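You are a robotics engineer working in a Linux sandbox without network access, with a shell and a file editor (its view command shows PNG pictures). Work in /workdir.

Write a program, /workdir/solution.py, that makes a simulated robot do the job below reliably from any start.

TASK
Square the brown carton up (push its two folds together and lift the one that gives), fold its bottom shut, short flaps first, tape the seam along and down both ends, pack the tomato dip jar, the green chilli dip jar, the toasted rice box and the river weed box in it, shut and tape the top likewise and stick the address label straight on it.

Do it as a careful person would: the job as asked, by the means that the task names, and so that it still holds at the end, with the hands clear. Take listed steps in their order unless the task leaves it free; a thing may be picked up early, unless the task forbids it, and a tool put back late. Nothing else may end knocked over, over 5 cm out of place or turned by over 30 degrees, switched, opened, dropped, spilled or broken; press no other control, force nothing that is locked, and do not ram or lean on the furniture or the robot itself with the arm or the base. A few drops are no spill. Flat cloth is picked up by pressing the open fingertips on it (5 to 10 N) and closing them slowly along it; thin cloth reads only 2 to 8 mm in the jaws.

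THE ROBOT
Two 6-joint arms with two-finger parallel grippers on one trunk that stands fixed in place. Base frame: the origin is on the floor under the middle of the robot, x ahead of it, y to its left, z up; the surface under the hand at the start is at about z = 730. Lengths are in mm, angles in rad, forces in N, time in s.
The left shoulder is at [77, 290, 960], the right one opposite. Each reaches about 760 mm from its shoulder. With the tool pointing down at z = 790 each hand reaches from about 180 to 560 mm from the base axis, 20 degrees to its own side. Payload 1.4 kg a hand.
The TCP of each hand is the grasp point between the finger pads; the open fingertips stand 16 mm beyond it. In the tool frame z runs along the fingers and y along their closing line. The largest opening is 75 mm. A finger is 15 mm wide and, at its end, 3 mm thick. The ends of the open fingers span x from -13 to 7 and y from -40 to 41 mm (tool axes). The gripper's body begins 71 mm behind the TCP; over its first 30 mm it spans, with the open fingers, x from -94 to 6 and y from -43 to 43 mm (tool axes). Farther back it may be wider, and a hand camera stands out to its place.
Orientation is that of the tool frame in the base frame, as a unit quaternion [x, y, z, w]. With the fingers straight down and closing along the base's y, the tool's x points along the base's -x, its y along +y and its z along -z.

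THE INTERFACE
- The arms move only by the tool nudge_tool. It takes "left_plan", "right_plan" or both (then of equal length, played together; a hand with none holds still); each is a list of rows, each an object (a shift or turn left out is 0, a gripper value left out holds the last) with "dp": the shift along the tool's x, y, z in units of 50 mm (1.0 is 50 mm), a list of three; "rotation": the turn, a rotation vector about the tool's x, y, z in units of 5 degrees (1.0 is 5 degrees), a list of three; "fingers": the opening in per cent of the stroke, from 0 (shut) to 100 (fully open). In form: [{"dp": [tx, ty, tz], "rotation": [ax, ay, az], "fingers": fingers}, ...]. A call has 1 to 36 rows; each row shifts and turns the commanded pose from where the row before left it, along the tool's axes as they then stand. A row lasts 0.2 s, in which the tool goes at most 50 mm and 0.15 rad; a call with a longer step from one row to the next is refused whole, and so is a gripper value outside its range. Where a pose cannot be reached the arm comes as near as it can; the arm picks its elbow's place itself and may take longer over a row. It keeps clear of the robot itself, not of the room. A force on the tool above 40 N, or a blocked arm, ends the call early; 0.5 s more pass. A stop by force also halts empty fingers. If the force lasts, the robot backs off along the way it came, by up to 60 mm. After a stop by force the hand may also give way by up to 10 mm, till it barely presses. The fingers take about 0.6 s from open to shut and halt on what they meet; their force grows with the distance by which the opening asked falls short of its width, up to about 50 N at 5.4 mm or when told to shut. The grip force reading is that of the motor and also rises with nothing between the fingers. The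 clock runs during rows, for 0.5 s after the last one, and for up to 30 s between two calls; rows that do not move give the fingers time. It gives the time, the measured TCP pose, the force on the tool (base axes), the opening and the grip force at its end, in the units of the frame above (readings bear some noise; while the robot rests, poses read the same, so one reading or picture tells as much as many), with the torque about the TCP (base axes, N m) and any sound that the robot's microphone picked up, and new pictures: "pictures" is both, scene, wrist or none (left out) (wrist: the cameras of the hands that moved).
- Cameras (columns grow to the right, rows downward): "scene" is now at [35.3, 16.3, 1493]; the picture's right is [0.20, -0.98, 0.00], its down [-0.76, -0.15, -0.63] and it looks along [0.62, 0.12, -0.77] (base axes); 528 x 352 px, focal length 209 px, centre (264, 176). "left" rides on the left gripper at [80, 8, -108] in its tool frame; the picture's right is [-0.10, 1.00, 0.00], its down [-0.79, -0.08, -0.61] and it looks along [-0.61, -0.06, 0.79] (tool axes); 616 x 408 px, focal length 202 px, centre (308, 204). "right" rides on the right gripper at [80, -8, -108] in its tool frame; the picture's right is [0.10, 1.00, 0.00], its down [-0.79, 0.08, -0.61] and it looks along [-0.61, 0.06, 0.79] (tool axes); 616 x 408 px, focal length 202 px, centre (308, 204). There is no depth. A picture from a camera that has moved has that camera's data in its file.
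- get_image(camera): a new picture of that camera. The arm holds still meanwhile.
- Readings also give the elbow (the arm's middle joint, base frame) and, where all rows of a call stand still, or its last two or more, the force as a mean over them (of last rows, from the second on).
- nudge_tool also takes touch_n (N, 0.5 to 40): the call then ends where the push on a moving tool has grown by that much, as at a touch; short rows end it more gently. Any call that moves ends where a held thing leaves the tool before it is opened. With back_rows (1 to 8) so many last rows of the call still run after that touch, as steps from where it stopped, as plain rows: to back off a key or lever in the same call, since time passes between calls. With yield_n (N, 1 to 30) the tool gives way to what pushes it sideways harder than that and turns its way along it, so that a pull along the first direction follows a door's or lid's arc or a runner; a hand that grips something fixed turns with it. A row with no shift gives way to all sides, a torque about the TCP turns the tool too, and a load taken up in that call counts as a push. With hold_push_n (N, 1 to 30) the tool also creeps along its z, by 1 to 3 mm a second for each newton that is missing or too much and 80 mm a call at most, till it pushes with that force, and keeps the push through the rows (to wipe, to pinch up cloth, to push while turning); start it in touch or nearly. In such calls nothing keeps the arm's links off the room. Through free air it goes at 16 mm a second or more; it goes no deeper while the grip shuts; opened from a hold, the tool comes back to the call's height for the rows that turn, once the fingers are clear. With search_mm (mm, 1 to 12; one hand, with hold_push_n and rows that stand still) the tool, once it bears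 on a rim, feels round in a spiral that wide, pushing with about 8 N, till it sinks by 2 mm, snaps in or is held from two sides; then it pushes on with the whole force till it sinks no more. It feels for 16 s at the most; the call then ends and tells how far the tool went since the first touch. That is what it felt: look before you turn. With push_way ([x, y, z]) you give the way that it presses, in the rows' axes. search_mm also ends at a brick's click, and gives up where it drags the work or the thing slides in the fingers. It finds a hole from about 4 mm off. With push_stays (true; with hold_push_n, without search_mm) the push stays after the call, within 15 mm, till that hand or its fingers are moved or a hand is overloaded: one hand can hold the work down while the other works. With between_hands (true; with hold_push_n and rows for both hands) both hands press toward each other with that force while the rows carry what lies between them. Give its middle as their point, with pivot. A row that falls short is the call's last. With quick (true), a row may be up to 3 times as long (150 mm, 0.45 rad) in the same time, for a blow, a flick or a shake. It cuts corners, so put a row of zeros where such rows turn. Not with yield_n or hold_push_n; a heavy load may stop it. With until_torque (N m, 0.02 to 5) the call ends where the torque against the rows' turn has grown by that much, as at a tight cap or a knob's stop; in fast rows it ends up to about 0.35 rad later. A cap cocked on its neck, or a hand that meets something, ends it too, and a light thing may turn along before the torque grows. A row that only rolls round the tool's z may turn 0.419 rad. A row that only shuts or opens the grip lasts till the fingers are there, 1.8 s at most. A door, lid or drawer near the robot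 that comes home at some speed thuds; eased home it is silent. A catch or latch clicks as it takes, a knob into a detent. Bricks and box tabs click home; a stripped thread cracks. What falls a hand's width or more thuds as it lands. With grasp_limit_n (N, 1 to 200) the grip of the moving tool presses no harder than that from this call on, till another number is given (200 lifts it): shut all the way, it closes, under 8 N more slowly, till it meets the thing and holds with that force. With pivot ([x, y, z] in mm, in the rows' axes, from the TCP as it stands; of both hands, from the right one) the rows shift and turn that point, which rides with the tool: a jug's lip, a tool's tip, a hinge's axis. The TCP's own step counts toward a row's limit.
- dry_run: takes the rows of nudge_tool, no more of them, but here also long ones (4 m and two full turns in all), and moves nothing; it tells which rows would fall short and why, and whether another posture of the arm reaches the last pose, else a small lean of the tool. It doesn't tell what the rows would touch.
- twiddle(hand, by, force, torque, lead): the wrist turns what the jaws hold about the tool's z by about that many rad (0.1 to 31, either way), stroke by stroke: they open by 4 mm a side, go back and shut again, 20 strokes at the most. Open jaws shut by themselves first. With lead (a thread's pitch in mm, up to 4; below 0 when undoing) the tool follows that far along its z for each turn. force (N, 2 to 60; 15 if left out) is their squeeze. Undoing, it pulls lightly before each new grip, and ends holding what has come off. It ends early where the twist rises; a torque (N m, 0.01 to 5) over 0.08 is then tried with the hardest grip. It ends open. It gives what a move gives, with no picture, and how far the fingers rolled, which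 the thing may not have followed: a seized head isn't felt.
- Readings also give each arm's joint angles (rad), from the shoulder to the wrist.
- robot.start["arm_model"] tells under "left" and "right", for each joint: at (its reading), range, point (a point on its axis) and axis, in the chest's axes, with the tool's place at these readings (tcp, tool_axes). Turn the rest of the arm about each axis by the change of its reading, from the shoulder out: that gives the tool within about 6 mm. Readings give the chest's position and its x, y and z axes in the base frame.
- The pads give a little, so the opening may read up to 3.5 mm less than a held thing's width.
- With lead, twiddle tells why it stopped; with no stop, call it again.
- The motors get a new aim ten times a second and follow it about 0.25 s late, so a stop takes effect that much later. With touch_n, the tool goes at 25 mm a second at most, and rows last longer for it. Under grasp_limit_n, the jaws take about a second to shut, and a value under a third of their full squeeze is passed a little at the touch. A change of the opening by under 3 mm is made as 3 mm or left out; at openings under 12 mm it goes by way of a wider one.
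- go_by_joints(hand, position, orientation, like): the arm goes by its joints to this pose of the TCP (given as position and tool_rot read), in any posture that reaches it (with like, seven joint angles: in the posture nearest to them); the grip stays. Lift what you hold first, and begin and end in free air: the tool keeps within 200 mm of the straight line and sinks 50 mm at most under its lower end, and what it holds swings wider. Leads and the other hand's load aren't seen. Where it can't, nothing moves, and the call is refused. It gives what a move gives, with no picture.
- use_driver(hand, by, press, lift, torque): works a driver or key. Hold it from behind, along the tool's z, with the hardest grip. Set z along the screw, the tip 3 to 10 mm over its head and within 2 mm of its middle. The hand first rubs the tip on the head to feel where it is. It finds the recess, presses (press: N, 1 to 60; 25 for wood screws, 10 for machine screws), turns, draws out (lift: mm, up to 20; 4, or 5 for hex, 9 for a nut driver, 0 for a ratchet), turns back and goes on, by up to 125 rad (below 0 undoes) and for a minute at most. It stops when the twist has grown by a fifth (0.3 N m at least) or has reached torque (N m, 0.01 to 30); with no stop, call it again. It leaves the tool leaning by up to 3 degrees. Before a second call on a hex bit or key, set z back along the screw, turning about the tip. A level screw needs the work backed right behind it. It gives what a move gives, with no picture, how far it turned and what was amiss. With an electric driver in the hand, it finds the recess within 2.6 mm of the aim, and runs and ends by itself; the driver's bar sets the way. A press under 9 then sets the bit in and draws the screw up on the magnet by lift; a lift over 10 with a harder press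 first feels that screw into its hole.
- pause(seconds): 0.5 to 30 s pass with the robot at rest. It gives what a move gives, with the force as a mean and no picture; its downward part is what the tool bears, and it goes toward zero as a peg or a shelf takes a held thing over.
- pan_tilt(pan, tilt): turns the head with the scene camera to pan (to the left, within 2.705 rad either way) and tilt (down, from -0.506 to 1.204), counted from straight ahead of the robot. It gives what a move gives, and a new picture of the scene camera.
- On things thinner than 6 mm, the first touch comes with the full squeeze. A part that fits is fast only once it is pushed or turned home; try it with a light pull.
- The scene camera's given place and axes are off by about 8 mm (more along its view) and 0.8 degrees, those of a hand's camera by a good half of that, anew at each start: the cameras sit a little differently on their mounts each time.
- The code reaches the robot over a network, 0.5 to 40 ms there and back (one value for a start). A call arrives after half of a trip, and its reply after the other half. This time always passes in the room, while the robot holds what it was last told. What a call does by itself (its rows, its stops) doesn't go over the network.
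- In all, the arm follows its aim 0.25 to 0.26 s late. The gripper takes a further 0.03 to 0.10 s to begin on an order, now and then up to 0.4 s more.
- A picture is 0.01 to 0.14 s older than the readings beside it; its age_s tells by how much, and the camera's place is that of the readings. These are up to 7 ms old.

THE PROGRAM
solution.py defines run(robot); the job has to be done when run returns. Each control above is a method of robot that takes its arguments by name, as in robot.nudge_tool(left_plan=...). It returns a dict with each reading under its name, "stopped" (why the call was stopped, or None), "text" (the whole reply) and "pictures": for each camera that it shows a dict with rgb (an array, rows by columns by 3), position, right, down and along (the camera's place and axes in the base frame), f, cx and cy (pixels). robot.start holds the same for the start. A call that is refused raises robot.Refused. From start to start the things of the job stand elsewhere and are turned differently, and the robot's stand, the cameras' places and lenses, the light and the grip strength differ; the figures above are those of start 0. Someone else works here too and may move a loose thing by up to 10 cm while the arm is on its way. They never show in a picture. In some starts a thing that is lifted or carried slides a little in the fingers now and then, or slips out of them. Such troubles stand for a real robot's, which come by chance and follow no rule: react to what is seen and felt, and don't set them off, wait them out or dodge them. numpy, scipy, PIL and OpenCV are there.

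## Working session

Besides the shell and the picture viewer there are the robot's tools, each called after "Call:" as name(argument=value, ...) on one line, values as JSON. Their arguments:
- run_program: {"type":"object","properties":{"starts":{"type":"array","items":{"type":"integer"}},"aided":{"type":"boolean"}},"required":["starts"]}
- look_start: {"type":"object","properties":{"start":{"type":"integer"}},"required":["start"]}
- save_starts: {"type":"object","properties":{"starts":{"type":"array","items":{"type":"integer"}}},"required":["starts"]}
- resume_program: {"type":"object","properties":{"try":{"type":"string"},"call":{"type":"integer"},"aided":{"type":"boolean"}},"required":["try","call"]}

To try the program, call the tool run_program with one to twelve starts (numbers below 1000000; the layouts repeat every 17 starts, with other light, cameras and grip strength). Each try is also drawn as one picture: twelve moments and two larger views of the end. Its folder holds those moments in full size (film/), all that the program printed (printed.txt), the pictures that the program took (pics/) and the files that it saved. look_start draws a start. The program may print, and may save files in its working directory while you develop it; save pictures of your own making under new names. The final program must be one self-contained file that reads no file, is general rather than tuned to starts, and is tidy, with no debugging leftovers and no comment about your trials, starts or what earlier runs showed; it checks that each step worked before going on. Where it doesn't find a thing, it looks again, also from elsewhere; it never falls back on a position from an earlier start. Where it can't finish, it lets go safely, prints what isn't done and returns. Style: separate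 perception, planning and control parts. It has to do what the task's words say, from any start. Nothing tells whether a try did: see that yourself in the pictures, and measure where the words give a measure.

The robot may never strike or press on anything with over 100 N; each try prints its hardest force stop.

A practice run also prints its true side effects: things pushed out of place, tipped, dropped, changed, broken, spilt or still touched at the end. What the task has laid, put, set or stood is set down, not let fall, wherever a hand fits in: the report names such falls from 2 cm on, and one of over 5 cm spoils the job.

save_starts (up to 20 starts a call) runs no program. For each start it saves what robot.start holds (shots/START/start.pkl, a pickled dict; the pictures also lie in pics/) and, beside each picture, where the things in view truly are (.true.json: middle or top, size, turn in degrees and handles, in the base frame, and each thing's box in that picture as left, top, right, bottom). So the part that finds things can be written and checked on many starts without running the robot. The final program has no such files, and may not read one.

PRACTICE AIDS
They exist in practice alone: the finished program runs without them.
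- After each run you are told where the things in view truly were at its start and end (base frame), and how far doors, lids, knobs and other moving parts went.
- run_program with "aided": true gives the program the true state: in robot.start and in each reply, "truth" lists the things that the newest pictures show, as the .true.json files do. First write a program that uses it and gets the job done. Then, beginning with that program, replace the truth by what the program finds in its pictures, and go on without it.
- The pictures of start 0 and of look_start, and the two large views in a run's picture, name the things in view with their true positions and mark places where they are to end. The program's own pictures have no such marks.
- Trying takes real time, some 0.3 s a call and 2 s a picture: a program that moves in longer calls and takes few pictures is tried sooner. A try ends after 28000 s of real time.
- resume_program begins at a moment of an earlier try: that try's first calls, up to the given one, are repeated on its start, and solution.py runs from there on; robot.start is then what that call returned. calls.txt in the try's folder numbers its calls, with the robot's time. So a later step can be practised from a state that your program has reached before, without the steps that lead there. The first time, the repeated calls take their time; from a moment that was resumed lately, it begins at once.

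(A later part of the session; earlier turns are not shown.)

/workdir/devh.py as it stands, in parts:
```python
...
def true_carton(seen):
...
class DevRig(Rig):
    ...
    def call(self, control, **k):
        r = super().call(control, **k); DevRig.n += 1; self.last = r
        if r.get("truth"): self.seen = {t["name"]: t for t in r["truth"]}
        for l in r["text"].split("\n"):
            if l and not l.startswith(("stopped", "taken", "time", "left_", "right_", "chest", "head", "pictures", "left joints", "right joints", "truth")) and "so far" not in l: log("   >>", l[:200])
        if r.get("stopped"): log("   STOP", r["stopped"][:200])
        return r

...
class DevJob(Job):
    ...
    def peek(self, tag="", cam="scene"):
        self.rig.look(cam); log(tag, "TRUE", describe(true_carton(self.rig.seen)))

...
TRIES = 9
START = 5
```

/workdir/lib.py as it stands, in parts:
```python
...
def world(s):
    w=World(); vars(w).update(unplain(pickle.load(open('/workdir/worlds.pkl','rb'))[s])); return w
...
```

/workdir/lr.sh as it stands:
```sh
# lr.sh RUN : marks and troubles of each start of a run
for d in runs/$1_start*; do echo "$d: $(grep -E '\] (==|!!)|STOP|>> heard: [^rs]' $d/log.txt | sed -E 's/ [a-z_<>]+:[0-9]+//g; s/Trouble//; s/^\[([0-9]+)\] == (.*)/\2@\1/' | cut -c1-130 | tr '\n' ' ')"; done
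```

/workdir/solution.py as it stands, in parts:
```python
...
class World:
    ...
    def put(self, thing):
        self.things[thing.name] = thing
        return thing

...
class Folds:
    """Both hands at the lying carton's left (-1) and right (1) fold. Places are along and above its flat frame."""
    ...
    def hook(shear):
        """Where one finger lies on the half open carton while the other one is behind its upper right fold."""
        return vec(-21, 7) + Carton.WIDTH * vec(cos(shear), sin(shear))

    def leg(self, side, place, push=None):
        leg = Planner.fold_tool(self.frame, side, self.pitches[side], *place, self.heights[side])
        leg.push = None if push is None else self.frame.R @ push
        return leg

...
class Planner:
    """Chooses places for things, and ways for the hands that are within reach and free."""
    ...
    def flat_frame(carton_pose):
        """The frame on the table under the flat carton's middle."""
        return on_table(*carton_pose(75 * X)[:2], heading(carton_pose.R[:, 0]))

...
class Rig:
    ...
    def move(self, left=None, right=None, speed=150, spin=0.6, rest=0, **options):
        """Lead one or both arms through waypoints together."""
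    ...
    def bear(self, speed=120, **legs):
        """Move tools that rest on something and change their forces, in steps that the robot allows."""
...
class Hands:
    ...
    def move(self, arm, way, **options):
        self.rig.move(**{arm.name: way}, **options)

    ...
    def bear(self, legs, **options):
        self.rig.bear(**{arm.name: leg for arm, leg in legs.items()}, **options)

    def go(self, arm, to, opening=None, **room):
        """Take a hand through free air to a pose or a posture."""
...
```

Call:
run_program(starts=[1,3,10,14,6], aided=true)

```text
start 1: the program ran to its end; ended at 326 s after 264 calls; force stops 0; side effects: none; picture: runs/117_start1/film.png
truly, at the start (base frame, mm): brown carton middle [456.0, -158.0, 732.0], turned -71.0 degrees; tomato dip jar middle [393.0, 34.0, 763.0], turned -55.0 degrees; brown carton inside top [416.0, -172.0, 808.0], turned -71.0 degrees; green chilli dip jar middle [379.0, 140.0, 763.0], turned -137.0 degrees; toasted rice box middle [542.0, 31.0, 750.0], turned -97.0 degrees; river weed box middle [504.0, 117.0, 747.0], turned -79.0 degrees; address label middle [646.0, 74.0, 805.0], turned -97.0 degrees; brown carton left bottom flap middle [368.0, -156.0, 738.0], turned to 0.0 degrees (shut 90.0, open 0.0); brown carton front bottom flap middle [375.0, -186.0, 732.0], turned to 0.0 degrees (shut 90.0, open 0.0); brown carton left wall middle [446.0, -129.0, 738.0], turned to 2.0 degrees (shut 90.0, open 0.0); black die middle [466.0, 390.0, 742.0], turned -90.0 degrees; brown carton back bottom flap middle [424.0, -328.0, 741.0], turned to 0.0 degrees (shut 90.0, open 0.0); brown carton left top flap middle [524.0, -102.0, 738.0], turned to 0.0 degrees (shut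 90.0, open 0.0); brass die middle [466.0, 310.0, 742.0], turned -90.0 degrees; brown carton front top flap middle [538.0, -129.0, 732.0], turned to 0.0 degrees (shut 90.0, open 0.0); brown carton back wall middle [505.0, -299.0, 741.0], turned to 178.0 degrees (shut 90.0, open 0.0)
truly, at the end (base frame, mm): brown carton middle [430.0, -183.0, 854.0], turned -50.0 degrees; tomato dip jar middle [359.0, -340.0, 763.0], turned -54.0 degrees; brown carton inside top [489.0, -134.0, 896.0], turned -50.0 degrees; green chilli dip jar middle [379.0, 140.0, 763.0], turned -137.0 degrees; toasted rice box middle [376.0, 70.0, 750.0], turned -40.0 degrees; river weed box middle [504.0, 117.0, 747.0], turned -79.0 degrees; address label middle [646.0, 74.0, 805.0], turned -97.0 degrees; black die middle [466.0, 390.0, 742.0], turned -90.0 degrees; brass die middle [466.0, 310.0, 742.0], turned -90.0 degrees; copper die middle [466.0, 230.0, 742.0], turned -90.0 degrees; noodle press base middle [518.0, 580.0, 818.0], turned -90.0 degrees; wing nut middle [561.0, 390.0, 740.0], turned -90.0 degrees; wing nut middle [561.0, 315.0, 740.0], turned -90.0 degrees
truly, parts that move: brown carton left bottom flap turns from 90 (shut) to 0 (open) degrees: 0 at the start, 0 to 1.1 on the way, 1.1 at the end; brown carton front bottom flap turns from 90 (shut) to 0 (open) degrees: 0 at the start, -1.8 to 0.1 on the way, -0 at the end; brown carton left wall turns from 90 (shut) to 0 (open) degrees: 2 at the start, 2 to 135 on the way, 70.1 at the end; brown carton back bottom flap turns from 90 (shut) to 0 (open) degrees: 0 at the start, -27 to 2.4 on the way, -6.2 at the end; brown carton left top flap turns from 90 (shut) to 0 (open) degrees: 0 at the start, 0 to 0 on the way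, -0 at the end; brown carton front top flap turns from 90 (shut) to 0 (open) degrees: 0 at the start, 0 to 1 on the way, 0.9 at the end; brown carton back wall turns from 90 (shut) to 0 (open) degrees: 178 at the start, 45 to 178 on the way, 109.9 at the end; brown carton back top flap turns from 90 (shut) to 0 (open) degrees: 0 at the start, -0.1 to 0.2 on the way, 0.2 at the end
[264] undone []
calls 264

start 3: the program ran to its end; ended at 349 s after 298 calls; force stops 0; side effects: none; picture: runs/117_start3/film.png
truly, at the start (base frame, mm): tomato dip jar middle [425.0, 74.0, 763.0], turned -155.0 degrees; brown carton inside top [481.0, -142.0, 808.0], turned -83.0 degrees; green chilli dip jar middle [373.0, 153.0, 763.0], turned 174.0 degrees; toasted rice box middle [674.0, -26.0, 750.0], turned 97.0 degrees; river weed box middle [474.0, 148.0, 747.0], turned -88.0 degrees; address label middle [617.0, 96.0, 805.0], turned -82.0 degrees; brown carton left bottom flap middle [438.0, -117.0, 738.0], turned to 0.0 degrees (shut 90.0, open 0.0); brown carton front bottom flap middle [437.0, -147.0, 732.0], turned to 0.0 degrees (shut 90.0, open 0.0); copper die middle [466.0, 280.0, 742.0], turned -90.0 degrees; brown carton back bottom flap middle [455.0, -296.0, 741.0], turned to 0.0 degrees (shut 90.0, open 0.0); brown carton left wall middle [520.0, -107.0, 738.0], turned to 2.0 degrees (shut 90.0, open 0.0); brass die middle [466.0, 360.0, 742.0], turned -90.0 degrees; brown carton back wall middle [541.0, -286.0, 741.0], turned to 178.0 degrees (shut 90.0, open 0.0); hand wheel middle [561.0, 280.0, 737.0], turned -90.0 degrees; brown carton left top flap middle [602.0, -97.0, 738.0], turned to 0.0 degrees (shut 90.0, open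 0.0); label feeder middle [642.0, 100.0, 767.0], turned -82.0 degrees
truly, at the end (base frame, mm): brown carton middle [429.0, -177.0, 854.0], turned -50.0 degrees; tomato dip jar middle [389.0, -245.0, 763.0], turned -155.0 degrees; brown carton inside top [488.0, -128.0, 896.0], turned -50.0 degrees; green chilli dip jar middle [357.0, 158.0, 763.0], turned 173.0 degrees; toasted rice box middle [374.0, -384.0, 750.0], turned 7.0 degrees; river weed box middle [474.0, 148.0, 747.0], turned -88.0 degrees; address label middle [617.0, 96.0, 805.0], turned -82.0 degrees; black die middle [466.0, 440.0, 742.0], turned -90.0 degrees; brass die middle [466.0, 360.0, 742.0], turned -90.0 degrees; copper die middle [466.0, 280.0, 742.0], turned -90.0 degrees; wing nut middle [561.0, 440.0, 740.0], turned -90.0 degrees; wing nut middle [561.0, 365.0, 740.0], turned -90.0 degrees; noodle press base middle [518.0, 630.0, 818.0], turned -90.0 degrees; hand wheel middle [561.0, 280.0, 737.0], turned -90.0 degrees
truly, parts that move: brown carton left bottom flap turns from 90 (shut) to 0 (open) degrees: 0 at the start, 0 to 0.4 on the way, 0.3 at the end; brown carton front bottom flap turns from 90 (shut) to 0 (open) degrees: 0 at the start, -1.9 to 0.7 on the way, -1 at the end; brown carton back bottom flap turns from 90 (shut) to 0 (open) degrees: 0 at the start, -32.3 to 0 on the way, -12.1 at the end; brown carton left wall turns from 90 (shut) to 0 (open) degrees: 2 at the start, 2 to 135 on the way, 74.6 at the end; brown carton back wall turns from 90 (shut) to 0 (open) degrees: 178 at the start, 45 to 178 on the way, 105.4 at the end; brown carton left top flap turns from 90 (shut) to 0 (open) degrees: 0 at the start, 0 to 0 on the way, -0 at the end; brown carton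 back top flap turns from 90 (shut) to 0 (open) degrees: 0 at the start, -1.5 to 1.6 on the way, 0.2 at the end; brown carton front top flap turns from 90 (shut) to 0 (open) degrees: 0 at the start, 0 to 1 on the way, 0.4 at the end
Trouble with the step 'stand it bottom up': a move ended early: stopped in row 1 (left hand): the arm was blocked; the commanded pose is now the measured one
[298] undone []
calls 298

start 10: the program ran to its end; ended at 293 s after 258 calls; force stops 0; side effects: none; picture: runs/117_start10/film.png
truly, at the start (base frame, mm): brown carton middle [426.0, -116.0, 732.0], turned -83.0 degrees; tomato dip jar middle [320.0, 80.0, 763.0], turned -3.0 degrees; brown carton inside top [384.0, -120.0, 808.0], turned -83.0 degrees; green chilli dip jar middle [367.0, 161.0, 763.0], turned 76.0 degrees; toasted rice box middle [422.0, 60.0, 750.0], turned 99.0 degrees; river weed box middle [491.0, 151.0, 747.0], turned -38.0 degrees; address label middle [589.0, 92.0, 805.0], turned -86.0 degrees; brown carton left bottom flap middle [340.0, -95.0, 738.0], turned to 0.0 degrees (shut 90.0, open 0.0); brown carton front bottom flap middle [340.0, -126.0, 732.0], turned to 0.0 degrees (shut 90.0, open 0.0); brown carton left wall middle [422.0, -86.0, 738.0], turned to 2.0 degrees (shut 90.0, open 0.0); brown carton back bottom flap middle [357.0, -275.0, 741.0], turned to 0.0 degrees (shut 90.0, open 0.0); brown carton back wall middle [443.0, -264.0, 741.0], turned to 178.0 degrees (shut 90.0, open 0.0); brown carton left top flap middle [504.0, -76.0, 738.0], turned to 0.0 degrees (shut 90.0, open 0.0); copper die middle [416.0, 280.0, 742.0], turned -90.0 degrees; brown carton front top flap middle [511.0, -105.0,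 732.0], turned to 0.0 degrees (shut 90.0, open 0.0); brown carton back top flap middle [529.0, -254.0, 741.0], turned to 0.0 degrees (shut 90.0, open 0.0)
truly, at the end (base frame, mm): brown carton middle [421.0, -184.0, 854.0], turned -50.0 degrees; tomato dip jar middle [304.0, 123.0, 763.0], turned -4.0 degrees; brown carton inside top [480.0, -135.0, 896.0], turned -50.0 degrees; green chilli dip jar middle [367.0, 161.0, 763.0], turned 76.0 degrees; toasted rice box middle [333.0, 50.0, 750.0], turned 95.0 degrees; river weed box middle [491.0, 151.0, 747.0], turned -38.0 degrees; address label middle [589.0, 92.0, 805.0], turned -86.0 degrees; black die middle [416.0, 440.0, 742.0], turned -90.0 degrees; brass die middle [416.0, 360.0, 742.0], turned -90.0 degrees; copper die middle [416.0, 280.0, 742.0], turned -90.0 degrees; wing nut middle [511.0, 440.0, 740.0], turned -90.0 degrees; wing nut middle [511.0, 365.0, 740.0], turned -90.0 degrees; noodle press base middle [468.0, 630.0, 818.0], turned -90.0 degrees; hand wheel middle [511.0, 280.0, 737.0], turned -90.0 degrees; red tape gun middle [454.0, -494.0, 759.0], turned 2.0 degrees; press spindle middle [621.0, 320.0, 780.0], turned -90.0 degrees
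truly, parts that move: brown carton left bottom flap turns from 90 (shut) to 0 (open) degrees: 0 at the start, 0 to 1.4 on the way, 1.3 at the end; brown carton front bottom flap turns from 90 (shut) to 0 (open) degrees: 0 at the start, -1.8 to 3.1 on the way, 0.6 at the end; brown carton left wall turns from 90 (shut) to 0 (open) degrees: 2 at the start, 2 to 135 on the way, 78 at the end; brown carton back bottom flap turns from 90 (shut) to 0 (open) degrees: 0 at the start, -20.8 to 1 on the way, -4.4 at the end; brown carton back wall turns from 90 (shut) to 0 (open) degrees: 178 at the start, 45 to 178 on the way, 102 at the end; brown carton left top flap turns from 90 (shut) to 0 (open) degrees: 0 at the start, 0 to 13.2 on the way, 1.3 at the end; brown carton front top flap turns from 90 (shut) to 0 (open) degrees: 0 at the start, 0 to 1.6 on the way, 0.9 at the end; brown carton back top flap turns from 90 (shut) to 0 (open) degrees: 0 at the start, -8.2 to 0 on the way, -0.1 at the end
Trouble with the step 'square the carton up': the grip missed the tomato dip jar
Trouble with the step 'square the carton up': the right hand cannot reach a place
[258] undone []
calls 258

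start 14: the program ran to its end; ended at 432 s after 353 calls; force stops 0; side effects: none; picture: runs/117_start14/film.png
truly, at the start (base frame, mm): tomato dip jar middle [422.0, 52.0, 763.0], turned 105.0 degrees; brown carton inside top [573.0, -68.0, 808.0], turned -177.0 degrees; green chilli dip jar middle [386.0, 187.0, 763.0], turned -35.0 degrees; toasted rice box middle [510.0, 74.0, 750.0], turned -90.0 degrees; river weed box middle [500.0, 178.0, 747.0], turned 92.0 degrees; address label middle [660.0, 124.0, 805.0], turned -90.0 degrees; copper die middle [466.0, 280.0, 742.0], turned -90.0 degrees; brown carton right wall middle [396.0, -121.0, 734.0], turned to 2.0 degrees (shut 90.0, open 0.0); brown carton right bottom flap middle [391.0, -39.0, 734.0], turned to -0.0 degrees (shut 90.0, open 0.0); brown carton back wall middle [426.0, -119.0, 741.0], turned to 178.0 degrees (shut 90.0, open 0.0); brown carton back bottom flap middle [421.0, -33.0, 741.0], turned to 0.0 degrees (shut 90.0, open 0.0); brass die middle [466.0, 360.0, 742.0], turned -90.0 degrees; brown carton right top flap middle [401.0, -203.0, 734.0], turned to -0.0 degrees (shut 90.0, open 0.0); brown carton back top flap middle [431.0, -206.0, 741.0], turned to 0.0 degrees (shut 90.0, open 0.0); hand wheel middle [561.0, 280.0, 737.0], turned -90.0 degrees; black die middle [466.0, 440.0, 742.0], turned -90.0 degrees
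truly, at the end (base frame, mm): brown carton middle [424.0, -177.0, 854.0], turned -50.0 degrees; tomato dip jar middle [367.0, -273.0, 763.0], turned 101.0 degrees; brown carton inside top [483.0, -128.0, 896.0], turned -50.0 degrees; green chilli dip jar middle [386.0, 187.0, 763.0], turned -35.0 degrees; toasted rice box middle [439.0, -303.0, 750.0], turned 29.0 degrees; river weed box middle [500.0, 178.0, 747.0], turned 92.0 degrees; address label middle [660.0, 124.0, 805.0], turned -90.0 degrees; black die middle [466.0, 440.0, 742.0], turned -90.0 degrees; brass die middle [466.0, 360.0, 742.0], turned -90.0 degrees; copper die middle [466.0, 280.0, 742.0], turned -90.0 degrees; wing nut middle [561.0, 440.0, 740.0], turned -90.0 degrees; wing nut middle [561.0, 365.0, 740.0], turned -90.0 degrees; noodle press base middle [518.0, 630.0, 818.0], turned -90.0 degrees; hand wheel middle [561.0, 280.0, 737.0], turned -90.0 degrees
truly, parts that move: brown carton right wall turns from 90 (shut) to 0 (open) degrees: 2 at the start, 2 to 135 on the way, 78.1 at the end; brown carton right bottom flap turns from 90 (shut) to 0 (open) degrees: -0 at the start, -0.6 to -0 on the way, -0.6 at the end; brown carton back wall turns from 90 (shut) to 0 (open) degrees: 178 at the start, 45 to 178 on the way, 101.9 at the end; brown carton back bottom flap turns from 90 (shut) to 0 (open) degrees: 0 at the start, -26.7 to 0.5 on the way, -6.8 at the end; brown carton right top flap turns from 90 (shut) to 0 (open) degrees: -0 at the start, -0 to -0 on the way, 0 at the end; brown carton back top flap turns from 90 (shut) to 0 (open) degrees: 0 at the start, -7.3 to 0.5 on the way, -0.6 at the end; brown carton front bottom flap turns from 90 (shut) to 0 (open) degrees: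 0 at the start, 0 to 2.6 on the way, 1.1 at the end; brown carton front top flap turns from 90 (shut) to 0 (open) degrees: 0 at the start, 0 to 3.8 on the way, 1.2 at the end
Trouble with the step 'square the carton up': the fold did not give
[353] undone []
calls 353

start 6: the program ran to its end; ended at 278 s after 223 calls; force stops 0; side effects: none; picture: runs/117_start6/film.png
truly, at the start (base frame, mm): tomato dip jar middle [419.0, 20.0, 763.0], turned 50.0 degrees; brown carton inside top [466.0, -164.0, 808.0], turned -94.0 degrees; green chilli dip jar middle [428.0, 117.0, 763.0], turned -171.0 degrees; toasted rice box middle [609.0, 23.0, 750.0], turned -126.0 degrees; river weed box middle [553.0, 143.0, 747.0], turned -113.0 degrees; address label middle [710.0, 74.0, 805.0], turned -90.0 degrees; brown carton left bottom flap middle [427.0, -131.0, 738.0], turned to 0.0 degrees (shut 90.0, open 0.0); brown carton front bottom flap middle [421.0, -161.0, 732.0], turned to 0.0 degrees (shut 90.0, open 0.0); brown carton back bottom flap middle [412.0, -311.0, 741.0], turned to 0.0 degrees (shut 90.0, open 0.0); brown carton left wall middle [510.0, -136.0, 738.0], turned to 2.0 degrees (shut 90.0, open 0.0); brown carton back wall middle [498.0, -316.0, 741.0], turned to 178.0 degrees (shut 90.0, open 0.0); brown carton left top flap middle [592.0, -142.0, 738.0], turned to 0.0 degrees (shut 90.0, open 0.0); brown carton front top flap middle [594.0, -172.0, 732.0], turned to 0.0 degrees (shut 90.0, open 0.0); copper die middle [516.0, 230.0, 742.0], turned -90.0 degrees; brown carton back top flap middle [584.0, -322.0, 741.0], turned to 0.0 degrees (shut 90.0, open 0.0); brass die middle [516.0, 310.0, 742.0], turned -90.0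 degrees
truly, at the end (base frame, mm): brown carton middle [440.0, -175.0, 854.0], turned -50.0 degrees; tomato dip jar middle [493.0, 92.0, 763.0], turned 50.0 degrees; brown carton inside top [499.0, -126.0, 896.0], turned -50.0 degrees; green chilli dip jar middle [428.0, 117.0, 763.0], turned -171.0 degrees; toasted rice box middle [411.0, 44.0, 750.0], turned -96.0 degrees; river weed box middle [553.0, 143.0, 747.0], turned -113.0 degrees; address label middle [710.0, 74.0, 805.0], turned -90.0 degrees; black die middle [516.0, 390.0, 742.0], turned -90.0 degrees; brass die middle [516.0, 310.0, 742.0], turned -90.0 degrees; copper die middle [516.0, 230.0, 742.0], turned -90.0 degrees; noodle press base middle [568.0, 580.0, 818.0], turned -90.0 degrees
truly, parts that move: brown carton left bottom flap turns from 90 (shut) to 0 (open) degrees: 0 at the start, 0 to 0 on the way, 0 at the end; brown carton front bottom flap turns from 90 (shut) to 0 (open) degrees: 0 at the start, 0 to 0.1 on the way, 0.1 at the end; brown carton back bottom flap turns from 90 (shut) to 0 (open) degrees: 0 at the start, -5.1 to 0.8 on the way, 0.8 at the end; brown carton left wall turns from 90 (shut) to 0 (open) degrees: 2 at the start, 2 to 135 on the way, 79.1 at the end; brown carton back wall turns from 90 (shut) to 0 (open) degrees: 178 at the start, 45 to 178 on the way, 100.9 at the end; brown carton left top flap turns from 90 (shut) to 0 (open) degrees: 0 at the start, 0 to 0 on the way, 0 at the end; brown carton front top flap turns from 90 (shut) to 0 (open) degrees: 0 at the start, 0 to 0.2 on the way, 0.2 at the end; brown carton back top flap turns from 90 (shut) to 0 (open) degrees: 0 at the start, 0 to 0 on the way, 0 at the end
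Trouble with the step 'square the carton up': the tomato dip jar does not stay in its place
[223] undone []
calls 223
```

```bash
cd /workdir; ./lr.sh 117; for s in 1 6; do echo == $s; awk '/== survey/,/== up1/' runs/117_start$s/log.txt | grep -E "ob TRUE|find.*carton|!!" | cut -c1-210; done
```

```text
runs/117_start1: survey@58 square@198 up1@261 
runs/117_start10: survey@56 [72] !! square ('the grip missed the tomato dip jar') [170] !! square ('the right hand cannot reach a place') square@219 up1@255 
runs/117_start14: survey@57 [195] !! square ('the fold did not give') square@281 up1@350 
runs/117_start3: survey@55 square@236 [249]    STOP stopped in row 1 (left hand): the arm was blocked; the commanded pose is now the measured one [249] !! up1 ('a move ended early: stopped in row 1 (left hand): the arm was blocked; the commanded pose is now the measured one') up1@295 
runs/117_start6: survey@55 [78] !! square ('the tomato dip jar does not stay in its place') square@204 up1@220 
== 1
[59] find [] carton [ 454. -160.  811.] yaw -71 Y[94. 33. -0.] sh 2  | moved [ 2.  0. -0.] | TRUE None
[107] find ['left', 'right'] carton [ 451. -161.  811.] yaw -71 Y[94. 33. -0.] sh 2  | moved [-3. -1. -0.] | TRUE carton [ 456. -158.  809.] yaw -71 Y[94. 33.  0.] sh 2 
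[122] find ['left', 'right'] carton [ 440. -134.  811.] yaw -87 Y[100.   5.  -0.] sh 2  | moved [ 0. -4.  0.] | TRUE carton [ 446. -132.  809.] yaw -87 Y[100.   5.   0.] sh 2 
[130] find ['left', 'right'] carton [ 441. -133.  811.] yaw -87 Y[100.   5.  -0.] sh 2  | moved [ 0.  1. -0.] | TRUE carton [ 446. -132.  809.] yaw -87 Y[100.   5.  -0.] sh 2 
[159] find ['left'] carton [ 437. -131.  812.] yaw -89 Y[100.   3.  -2.] sh 29 Rt=5 Bt=4 Lb=4 Lt=4 | moved [-4. -1. -0.] | TRUE carton [ 439. -201.  791.] yaw -76 Y[98. 18. 12.] sh 90 
[164] find ['left', 'right'] carton [ 440. -133.  811.] yaw -88 Y[100.   3.  -0.] sh 28 Ft=6 Rt=5 | moved [ 3. -2. -1.] | TRUE carton [ 445. -132.  809.] yaw -88 Y[100.   4.  -0.] sh 29 
[172] ob TRUE carton [ 446. -125.  809.] yaw -88 Y[100.   3.   0.] sh 46 
[174] ob TRUE carton [ 446. -126.  809.] yaw -88 Y[100.   3.  -0.] sh 66 
[176] ob TRUE carton [ 446. -127.  810.] yaw -88 Y[100.   3.   0.] sh 91 
[179] ob TRUE carton [ 446. -127.  810.] yaw -88 Y[100.   3.   0.] sh 96 
[184] ob TRUE carton [ 446. -126.  809.] yaw -88 Y[100.   3.  -0.] sh 109 
[186] ob TRUE carton [ 446. -126.  809.] yaw -88 Y[100.   3.  -0.] sh 126 
[188] ob TRUE carton [ 445. -117.  809.] yaw -88 Y[100.   3.  -0.] sh 135 
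[190] ob TRUE carton [ 444. -123.  808.] yaw -88 Y[100.   3.  -0.] sh 127 
[192] ob TRUE carton [ 444. -123.  809.] yaw -88 Y[100.   3.  -0.] sh 107 
[198] find ['left'] carton [ 434. -119.  810.] yaw -88 Y[100.   3.  -1.] sh 78 Fb=8 Bb=-5 Bt=-4 Lb=5 Lt=3 | moved [-7.  4. -2.] | TRUE None
[201] find ['left'] carton [ 441. -120.  810.] yaw -88 Y[100.   4.  -1.] sh 79 Fb=3 Lb=5 | moved [ 8. -1. -0.] | TRUE carton [ 444. -122.  809.] yaw -88 Y[100.   3.   0.] sh 79 
[216] find ['left'] carton [ 486. -112.  852.] yaw -51 Y[  -1.    0. -100.] sh 67 Bb=6 | moved [ 1. 18. -2.] | TRUE carton [ 484. -108.  854.] yaw -50 Y[  -0.    0. -100.] sh 66 Bb=-5
[239] find ['left'] None | moved None | TRUE carton [502. -78. 854.] yaw -51 Y[   0.    0. -100.] sh 69 Bb=-6
[241] find [] carton [579. -99. 852.] yaw -89 Y[  -1.   -2. -100.] sh 68 Ft=-4 Rt=3 Bb=6 Lb=3 | moved [93. 13.  0.] | TRUE None
[244] find ['right'] carton [502. -82. 853.] yaw -52 Y[  -1.   -0. -100.] sh 70 Bb=-7 | moved [-77.  16.   1.] | TRUE carton [501. -78. 854.] yaw -51 Y[   0.   -0. -100.] sh 69 Bb=-6
[249] find ['left'] carton [497. -78. 853.] yaw -51 Y[  -1.    0. -100.] sh 69 Bb=-6 | moved [-5.  5.  0.] | TRUE carton [502. -78. 854.] yaw -51 Y[   0.    0. -100.] sh 69 Bb=-6
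[261] find ['left'] carton [ 484. -132.  854.] yaw -50 Y[  -1.    0. -100.] sh 70 Rt=-3 Bb=-7 | moved [-1. -2.  0.] | TRUE carton [ 489. -134.  854.] yaw -51 Y[   0.    0. -100.] sh 70 Bb=-6
== 6
[56] find [] carton [ 503. -164.  811.] yaw -94 Y[100.  -7.  -0.] sh 2  | moved [1. 2. 0.] | TRUE None
[78] !! square Trouble('the tomato dip jar does not stay in its place') square_up:2746 make_room:2720 clear:2661 <genexpr>:2661 carry:2704 fetch:2698 approach:2529
[86] find [] carton [ 502. -163.  811.] yaw -94 Y[100.  -7.   1.] sh 1 Fb=4 Rt=5 Lb=5 | moved [-0.  0.  0.] | TRUE None
[133] find ['left', 'right'] carton [ 502. -166.  811.] yaw -94 Y[100.  -7.   1.] sh 1 Fb=4 Rt=5 Lb=5 | moved [ 0. -3. -0.] | TRUE carton [ 508. -167.  809.] yaw -94 Y[100.  -6.  -0.] sh 2 
[164] find ['left'] carton [ 498. -169.  813.] yaw -95 Y[100.  -9.   0.] sh 31 Rt=8 Lb=5 Lt=3 | moved [-2. -3.  1.] | TRUE carton [ 495. -238.  793.] yaw -83 Y[99.  6. 10.] sh 90 
[169] find ['left', 'right'] carton [ 504. -169.  814.] yaw -95 Y[100.  -9.  -1.] sh 29 Rt=6 | moved [ 6. -0.  0.] | TRUE carton [ 508. -171.  809.] yaw -94 Y[100.  -8.  -0.] sh 32 
[177] ob TRUE carton [ 510. -164.  809.] yaw -95 Y[100.  -9.   0.] sh 45 
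[179] ob TRUE carton [ 510. -165.  809.] yaw -95 Y[100.  -9.   0.] sh 67 
[181] ob TRUE carton [ 510. -166.  810.] yaw -95 Y[100.  -9.   0.] sh 92 
[184] ob TRUE carton [ 510. -166.  810.] yaw -95 Y[100.  -9.  -0.] sh 95 
[189] ob TRUE carton [ 510. -164.  809.] yaw -95 Y[100.  -9.   0.] sh 109 
[191] ob TRUE carton [ 510. -164.  809.] yaw -95 Y[100.  -9.   0.] sh 128 
[193] ob TRUE carton [ 512. -152.  809.] yaw -96 Y[ 99. -10.  -0.] sh 135 
[196] ob TRUE carton [ 509. -159.  809.] yaw -96 Y[ 99. -10.  -0.] sh 127 
[198] ob TRUE carton [ 510. -159.  808.] yaw -96 Y[100. -10.  -0.] sh 106 
[204] find ['left'] carton [ 501. -156.  813.] yaw -95 Y[100. -10.   1.] sh 81 Fb=4 Bb=-5 Lb=3 Lt=6 | moved [-2.  2. -1.] | TRUE None
[207] find ['left'] carton [ 505. -160.  814.] yaw -96 Y[ 99. -11.  -0.] sh 83 Rt=3 Lt=4 | moved [ 4. -4.  1.] | TRUE carton [ 510. -159.  809.] yaw -96 Y[100. -10.  -0.] sh 80 
[219] find ['left'] carton [ 494. -125.  854.] yaw -51 Y[   1.   -2. -100.] sh 79 Ft=3 | moved [-1.  5.  1.] | TRUE carton [ 499. -126.  854.] yaw -50 Y[  -0.    0. -100.] sh 79 
```

```bash
cd /workdir && for d in $(ls -d runs/1[01]*_start* runs/09*_start*| head -80); do l=$(awk '/== square/,/== up1/' $d/log.txt 2>/dev/null| grep -E "find.*TRUE carton" | sed -E 's/.*TRUE carton.*sh ([0-9]+).*/\1/' | tr '\n' ' '); [ -n "$l" ] && echo "$d $l"; done; awk -F'[][]' '$2>=198 && $2<=240' runs/117_start1/log.txt | cut -c1-190
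```

```text
runs/110_start1 91 88 
runs/110_start5 91 86 86 86 
runs/111_start11 91 93 93 90 
runs/116_start3 60 58 58 58 60 61 61 61 61 61 64 65 65 65 65 65 65 65 65 
runs/116_start7 67 
runs/117_start1 79 66 69 69 69 70 
runs/117_start10 82 77 77 78 
runs/117_start14 83 83 82 82 78 
runs/117_start3 81 74 75 
runs/117_start6 80 79 
[198] find ['left'] carton [ 434. -119.  810.] yaw -88 Y[100.   3.  -1.] sh 78 Fb=8 Bb=-5 Bt=-4 Lb=5 Lt=3 | moved [-7.  4. -2.] | TRUE None
[198] == square
[198] plan upend 0.3s back Hold(left <[ 0. 53.  0.] x[-50. -87.   0.] z[ 87. -50.   0.]> 70) -35.0 <[ 485. -130.  854.] x[ 64. -77.   0.] z[77. 64.  0.]>
[199]      L [ 317. -122.  905.] lag[ 1.  1. -5.] w70.1
[201] find ['left'] carton [ 441. -120.  810.] yaw -88 Y[100.   4.  -1.] sh 79 Fb=3 Lb=5 | moved [ 8. -1. -0.] | TRUE carton [ 444. -122.  809.] yaw -88 Y[100.   3.   0.] sh 79 
[202]      L [ 323. -121.  895.] lag[ 2. -0. -0.] w70.1
[203]      L [ 323. -120.  894.] lag[ 1. -1.  1.] w70.1
[204]      L [ 325. -122.  896.] lag[-0.  1. -1.] w70.1
[205]      L [ 324. -122.  896.] lag[ 0.  1. -0.] w70.1
[206]      L [ 351. -167.  881.] lag[-2. -1. -1.] w70.1
[207]      L [ 359. -164.  907.] lag[-0. -3. 11.] w30.4
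[208]      L [ 361. -168.  920.] lag[-3.  1. -2.] w2.8
[209]      L [ 575. -112.  981.] lag[-5. -4. -9.] w2.5
[210]      L [ 576. -113.  963.] lag[ -6.  -3. -17.] w2.5
[211]      L [ 573. -115.  958.] lag[ -4.  -1. -12.] w2.5
[212]      L [ 574. -116.  960.] lag[ -4.   0. -14.] w2.5
[213]      L [ 571. -115.  940.] lag[-1. -1.  7.] w29.4
[214]      L [536. -78. 975.] lag[1. 2. 2.] w29.4
[216] find ['left'] carton [ 486. -112.  852.] yaw -51 Y[  -1.    0. -100.] sh 67 Bb=6 | moved [ 1. 18. -2.] | TRUE carton [ 484. -108.  854.] yaw -50 Y[  -0.    0. -100.] sh 66 Bb=-5
[217] plan move_away 0.3s Hold(right <[ 0.  0. 62.] x[-100.    0.    0.] z[   0.    0. -100.]> 75) <[ 354. -342.  730.] x[100.   3.  -0.] z[  0.   0. 100.]>
[218]      L [238. 433. 986.] lag[-3. -1. -1.] w29.4
[219]      R [ 351. -505.  845.] lag[1. 0. 1.] w75.0
[220] find ['right'] tomato [ 353. -504.  730.] yaw 2 | moved [1. 1. 0.] | TRUE [([357.0, -502.0, 763.0], -54.0, 0)]
[221]      R [ 352. -505.  846.] lag[1. 1. 0.] w75.0
[222]      R [ 353. -504.  846.] lag[-0. -0.  0.] w75.0
[223]      R [ 354. -505.  797.] lag[-1.  0. -1.] w75.0
[224]      R [ 354. -504.  778.] lag[-1. -0. -2.] w75.0
[225]      R [ 353. -504.  777.] lag[ 0. -0. -1.] w42.8
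[226]      R [ 350. -503.  802.] lag[ 2. -1.  5.] w42.8
[227]      R [ 353. -342.  803.] lag[0. 0. 4.] w42.8
[229]      R [ 353. -342.  806.] lag[0. 0. 1.] w42.8
[230]      R [ 357. -342.  778.] lag[-3.  1. -4.] w42.8
[231]      R [ 355. -342.  777.] lag[-1.  0. -0.] w42.8
[232]      R [ 355. -341.  777.] lag[-1. -0.  0.] w63.9
[233]      R [ 353. -341.  846.] lag[ 1. -0.  1.] w63.9
[234] find ['right'] tomato [ 355. -341.  730.] yaw 1 | moved [ 1.  1. -0.] | TRUE [([359.0, -340.0, 763.0], -54.0, 0)]
[235] plan shift 0.0s front Hold(left <[ 0. 53.  0.] x[ 64. -77.   0.] z[-77. -64.   0.]> 40)
[236]      R [ 131. -565.  984.] lag[ 0. -0.  1.] w63.9
[237]      L [ 408. -137.  979.] lag[ 2.  0. -0.] w39.7
[239] find ['left'] None | moved None | TRUE carton [502. -78. 854.] yaw -51 Y[   0.    0. -100.] sh 69 Bb=-6
[240]      L [237. 433. 986.] lag[-2. -2. -1.] w39.7
```

```bash
cd /workdir && cat > x.py <<'EOF'
RESUME=('117_start*','square')
def main(j):
    for tag, down, wait, back in (("lift", 7, 0, "lift"), ("wait", 7, 6, "lift"), ("hard", 16, 0, "lift"), ("arc", 7, 0, "arc")):
        c = j.carton
        hands = Folds(Planner.flat_frame(c.pose), (j.left, j.right), j.pitches, Folds.HOOK)
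        j.go(j.right, hands.leg(1, Folds.hook(c.shear) + (13, 22)).to, hands.leg(1, (0, 0)).opening)
        j.move(j.right, hands.leg(1, Folds.hook(c.shear) + (3, 0)), speed=40)
        for shear, along, d in ((92, 2.5, 8), (105, 1.5, 7), (120, 1, 6), (137, 1, down)):
            j.bear({j.right: hands.leg(1, Folds.hook(shear), -along * X - d * Z)}, speed=80)
        if wait: j.rig.call("pause", seconds=wait)
        j.peek(tag + " at", "right")
        if back == "lift":
            j.bear({j.right: hands.leg(1, Folds.hook(128) + (0, 3), 0 * Z)}, speed=80)
            j.move(j.right, [hands.leg(1, Folds.hook(s) + (0, h)) for s, h in ((110, 14), (90, 20), (80, 45))], speed=60)
        else:
            for shear, along, d in ((120, 0, 1), (100, 0, 0)):
                j.bear({j.right: hands.leg(1, Folds.hook(shear), -along * X - d * Z)}, speed=80)
            j.move(j.right, [hands.leg(1, Folds.hook(80) + (0, height)) for height in (10, 45)], speed=60)
        j.peek(tag + " after", "right"); j.rig.call("pause", seconds=10); j.peek(tag + " later", "right")
        j.world.put(true_carton(j.rig.seen) or c)
EOF
sed -i 's/^START = 5/START = 1/' devh.py; cat src/*.py devh.py x.py > solution.py
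```

```text
(no output)
```

Call:
resume_program(try="117_start1", call=198, aided=true)

```text
start 1: the program ran to its end; ended at 341 s after 63 calls; force stops 0; side effects: none; picture: runs/118_start1/film.png
truly, at the start (base frame, mm): brown carton middle [456.0, -158.0, 732.0], turned -71.0 degrees; tomato dip jar middle [393.0, 34.0, 763.0], turned -55.0 degrees; brown carton inside top [416.0, -172.0, 808.0], turned -71.0 degrees; green chilli dip jar middle [379.0, 140.0, 763.0], turned -137.0 degrees; toasted rice box middle [542.0, 31.0, 750.0], turned -97.0 degrees; river weed box middle [504.0, 117.0, 747.0], turned -79.0 degrees; address label middle [646.0, 74.0, 805.0], turned -97.0 degrees; brown carton left bottom flap middle [368.0, -156.0, 738.0], turned to 0.0 degrees (shut 90.0, open 0.0); brown carton front bottom flap middle [375.0, -186.0, 732.0], turned to 0.0 degrees (shut 90.0, open 0.0); brown carton left wall middle [446.0, -129.0, 738.0], turned to 2.0 degrees (shut 90.0, open 0.0); black die middle [466.0, 390.0, 742.0], turned -90.0 degrees; brown carton back bottom flap middle [424.0, -328.0, 741.0], turned to 0.0 degrees (shut 90.0, open 0.0); brown carton left top flap middle [524.0, -102.0, 738.0], turned to 0.0 degrees (shut 90.0, open 0.0); brass die middle [466.0, 310.0, 742.0], turned -90.0 degrees; brown carton front top flap middle [538.0, -129.0, 732.0], turned to 0.0 degrees (shut 90.0, open 0.0); brown carton back wall middle [505.0, -299.0, 741.0], turned to 178.0 degrees (shut 90.0, open 0.0)
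truly, at the end (base frame, mm): brown carton middle [439.0, -61.0, 732.0], turned -88.0 degrees; tomato dip jar middle [357.0, -502.0, 763.0], turned -54.0 degrees; brown carton inside top [397.0, -63.0, 808.0], turned -88.0 degrees; green chilli dip jar middle [379.0, 154.0, 763.0], turned -122.0 degrees; toasted rice box middle [389.0, 106.0, 750.0], turned -85.0 degrees; river weed box middle [504.0, 117.0, 747.0], turned -79.0 degrees; address label middle [646.0, 74.0, 805.0], turned -97.0 degrees; brown carton right wall middle [443.0, -164.0, 809.0], turned to 92.7 degrees (shut 90.0, open 0.0); brown carton back wall middle [439.0, -54.0, 885.0], turned to 87.3 degrees (shut 90.0, open 0.0); brown carton right bottom flap middle [361.0, -168.0, 808.0], turned to -0.0 degrees (shut 90.0, open 0.0); brown carton right top flap middle [526.0, -160.0, 808.0], turned to 0.0 degrees (shut 90.0, open 0.0); brown carton back bottom flap middle [352.0, -57.0, 885.0], turned to 0.0 degrees (shut 90.0, open 0.0); brown carton back top flap middle [525.0, -50.0, 885.0], turned to 0.0 degrees (shut 90.0, open 0.0); brown carton front bottom flap middle [353.0, -65.0, 732.0], turned to 0.1 degrees (shut 90.0, open 0.0); brown carton front top flap middle [525.0, -57.0, 732.0], turned to 0.1 degrees (shut 90.0, open 0.0); brown carton left wall middle [434.0, 49.0, 809.0], turned to 92.7 degrees (shut 90.0, open 0.0)
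truly, parts that move: brown carton left bottom flap turns from 90 (shut) to 0 (open) degrees: 0 at the start, 0 to 1.5 on the way, 1.3 at the end; brown carton front bottom flap turns from 90 (shut) to 0 (open) degrees: 0 at the start, 0 to 0.1 on the way, 0.1 at the end; brown carton left wall turns from 90 (shut) to 0 (open) degrees: 2 at the start, 2 to 135.1 on the way, 92.7 at the end; brown carton back bottom flap turns from 90 (shut) to 0 (open) degrees: 0 at the start, 0 to 0 on the way, 0 at the end; brown carton left top flap turns from 90 (shut) to 0 (open) degrees: 0 at the start, 0 to 0 on the way, 0 at the end; brown carton front top flap turns from 90 (shut) to 0 (open) degrees: 0 at the start, 0 to 0.1 on the way, 0.1 at the end; brown carton back wall turns from 90 (shut) to 0 (open) degrees: 178 at the start, 45 to 178 on the way, 87.3 at the end; brown carton back top flap turns from 90 (shut) to 0 (open) degrees: 0 at the start, 0 to 0 on the way, 0 at the end
calls 261
```

```bash
cd /workdir; cut -c1-150 runs/118_start1/log.txt | grep -v "^\[[0-9]*\]      R [^p]*$" | head -70
```

```text
[201]      R [ 432. -189.  877.] lag[-2. -5. -1.] p[-0.  2. -8.] F[-0.  0.  6.] w48.7
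[202]      R [ 430. -158.  866.] lag[-1. -2.  5.] p[-0.  1. -7.] F[1. 2. 2.] w48.0
[203]      R [ 427. -129.  847.] lag[1. 5. 9.] p[-0.  1. -6.] F[3. 1. 3.] w48.0
[204]      R [ 426. -103.  838.] lag[ 0. 14. -9.] p[-0.  1. -7.] F[-3. -5. 12.] w48.0
[205] lift at TRUE carton [ 443. -106.  809.] yaw -89 Y[100.   2.   0.] sh 135 
[206]      R [ 426. -103.  836.] lag[1. 6. 2.] p[-0.  0. -4.] F[ 0. -0.  4.] w48.0
[209] lift after TRUE carton [ 443. -100.  809.] yaw -90 Y[100.   1.  -0.] sh 86 
[211] lift later TRUE carton [ 443. -100.  809.] yaw -90 Y[100.   1.  -0.] sh 86 
[214]      R [ 439. -182.  878.] lag[-1. -1. -2.] p[-0.  1. -4.] F[-0. -1.  5.] w48.4
[215]      R [ 439. -169.  878.] lag[-2. -5. -2.] p[-0.  2. -8.] F[ 0. -0.  6.] w48.4
[216]      R [ 438. -136.  866.] lag[-1. -4.  5.] p[-0.  1. -7.] F[-1.  1.  4.] w48.0
[217]      R [ 435. -107.  844.] lag[ 2.  2. 12.] p[-0.  1. -6.] F[-0.  1.  2.] w48.0
[218]      R [435. -84. 838.] lag[  1.  14. -10.] p[-0.  1. -7.] F[-0. -5. 10.] w48.0
[220] wait at TRUE carton [442. -86. 809.] yaw -89 Y[100.   1.  -0.] sh 135 
[221]      R [435. -84. 836.] lag[2. 5. 2.] p[-0.  0. -4.] F[-1. -1.  4.] w48.0
[224] wait after TRUE carton [442. -82. 809.] yaw -90 Y[100.   1.  -0.] sh 92 
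[226] wait later TRUE carton [442. -82. 809.] yaw -90 Y[100.   1.  -0.] sh 92 
[229]      R [ 438. -156.  877.] lag[-1. -1. -1.] p[-0.  1. -4.] F[2. 1. 6.] w48.4
[230]      R [ 437. -151.  877.] lag[-1. -6. -1.] p[-0.  2. -8.] F[1. 0. 7.] w48.7
[231]      R [ 437. -120.  867.] lag[-1. -3.  4.] p[-0.  1. -7.] F[1. 1. 4.] w48.4
[232]      R [435. -88. 844.] lag[ 1.  2. 12.] p[-0.  1. -6.] F[-1.  0.  2.] w48.0
[233]      R [432. -85. 836.] lag[ 4.  5. 15.] p[-0.  1. -8.] F[-2. -1.  5.] w48.0
[234]      R [433. -84. 837.] lag[ 3. 11.  7.] p[ -0.   1. -10.] F[-1. -3. 11.] w48.0
[235]      R [433. -84. 839.] lag[ 3. 18. -0.] p[ -0.   1. -12.] F[-2. -4. 14.] w48.0
[236]      R [433. -83. 841.] lag[ 2. 24. -7.] p[ -0.   1. -14.] F[-1. -8. 18.] w48.0
[237]      R [433. -83. 842.] lag[  2.  31. -14.] p[ -0.   1. -16.] F[-2. -9. 24.] w48.0 J0.13@1
[238] hard at TRUE carton [440. -87. 809.] yaw -89 Y[100.   1.  -0.] sh 135 
[239]      R [432. -82. 840.] lag[ 3. 26. -7.] p[ -0.   1. -12.] F[-1. -6. 15.] w48.0
[240]      R [432. -82. 838.] lag[ 3. 22. -0.] p[-0.  0. -8.] F[-2. -4.  9.] w48.0
[241]      R [432. -79. 837.] lag[ 3. 14.  6.] p[-0.  0. -4.] F[ 1. -2.  4.] w48.0
[244] hard after TRUE carton [440. -70. 809.] yaw -88 Y[100.   3.  -0.] sh 93 
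[246] hard later TRUE carton [440. -70. 809.] yaw -88 Y[100.   3.  -0.] sh 93 
[249]      R [ 436. -143.  878.] lag[-0. -1. -2.] p[-0.  1. -4.] F[1. 0. 7.] w48.4
[250]      R [ 436. -138.  877.] lag[ 0. -6. -1.] p[-0.  2. -8.] F[-1.  0.  6.] w48.7
[251]      R [ 435. -105.  865.] lag[ 0. -5.  6.] p[-0.  1. -7.] F[-0.  1.  4.] w48.0
[252]      R [430. -77. 842.] lag[ 4.  3. 14.] p[-0.  1. -6.] F[1. 0. 1.] w48.0
[253]      R [431. -58. 838.] lag[  2.  18. -10.] p[-0.  1. -7.] F[-4. -7. 13.] w48.0
[254] arc at TRUE carton [439. -61. 809.] yaw -88 Y[100.   4.   0.] sh 135 
[255]      R [432. -60. 836.] lag[1. 3. 6.] p[-0.  0. -4.] F[-0.  0.  3.] w48.0
[256]      R [433. -75. 850.] lag[1. 1. 6.] p[ 0.  0. -1.] F[1. 1. 1.] w48.0
[259] arc after TRUE carton [439. -61. 809.] yaw -87 Y[100.   4.   0.] sh 93 
[261] arc later TRUE carton [439. -61. 809.] yaw -87 Y[100.   4.   0.] sh 93 
```

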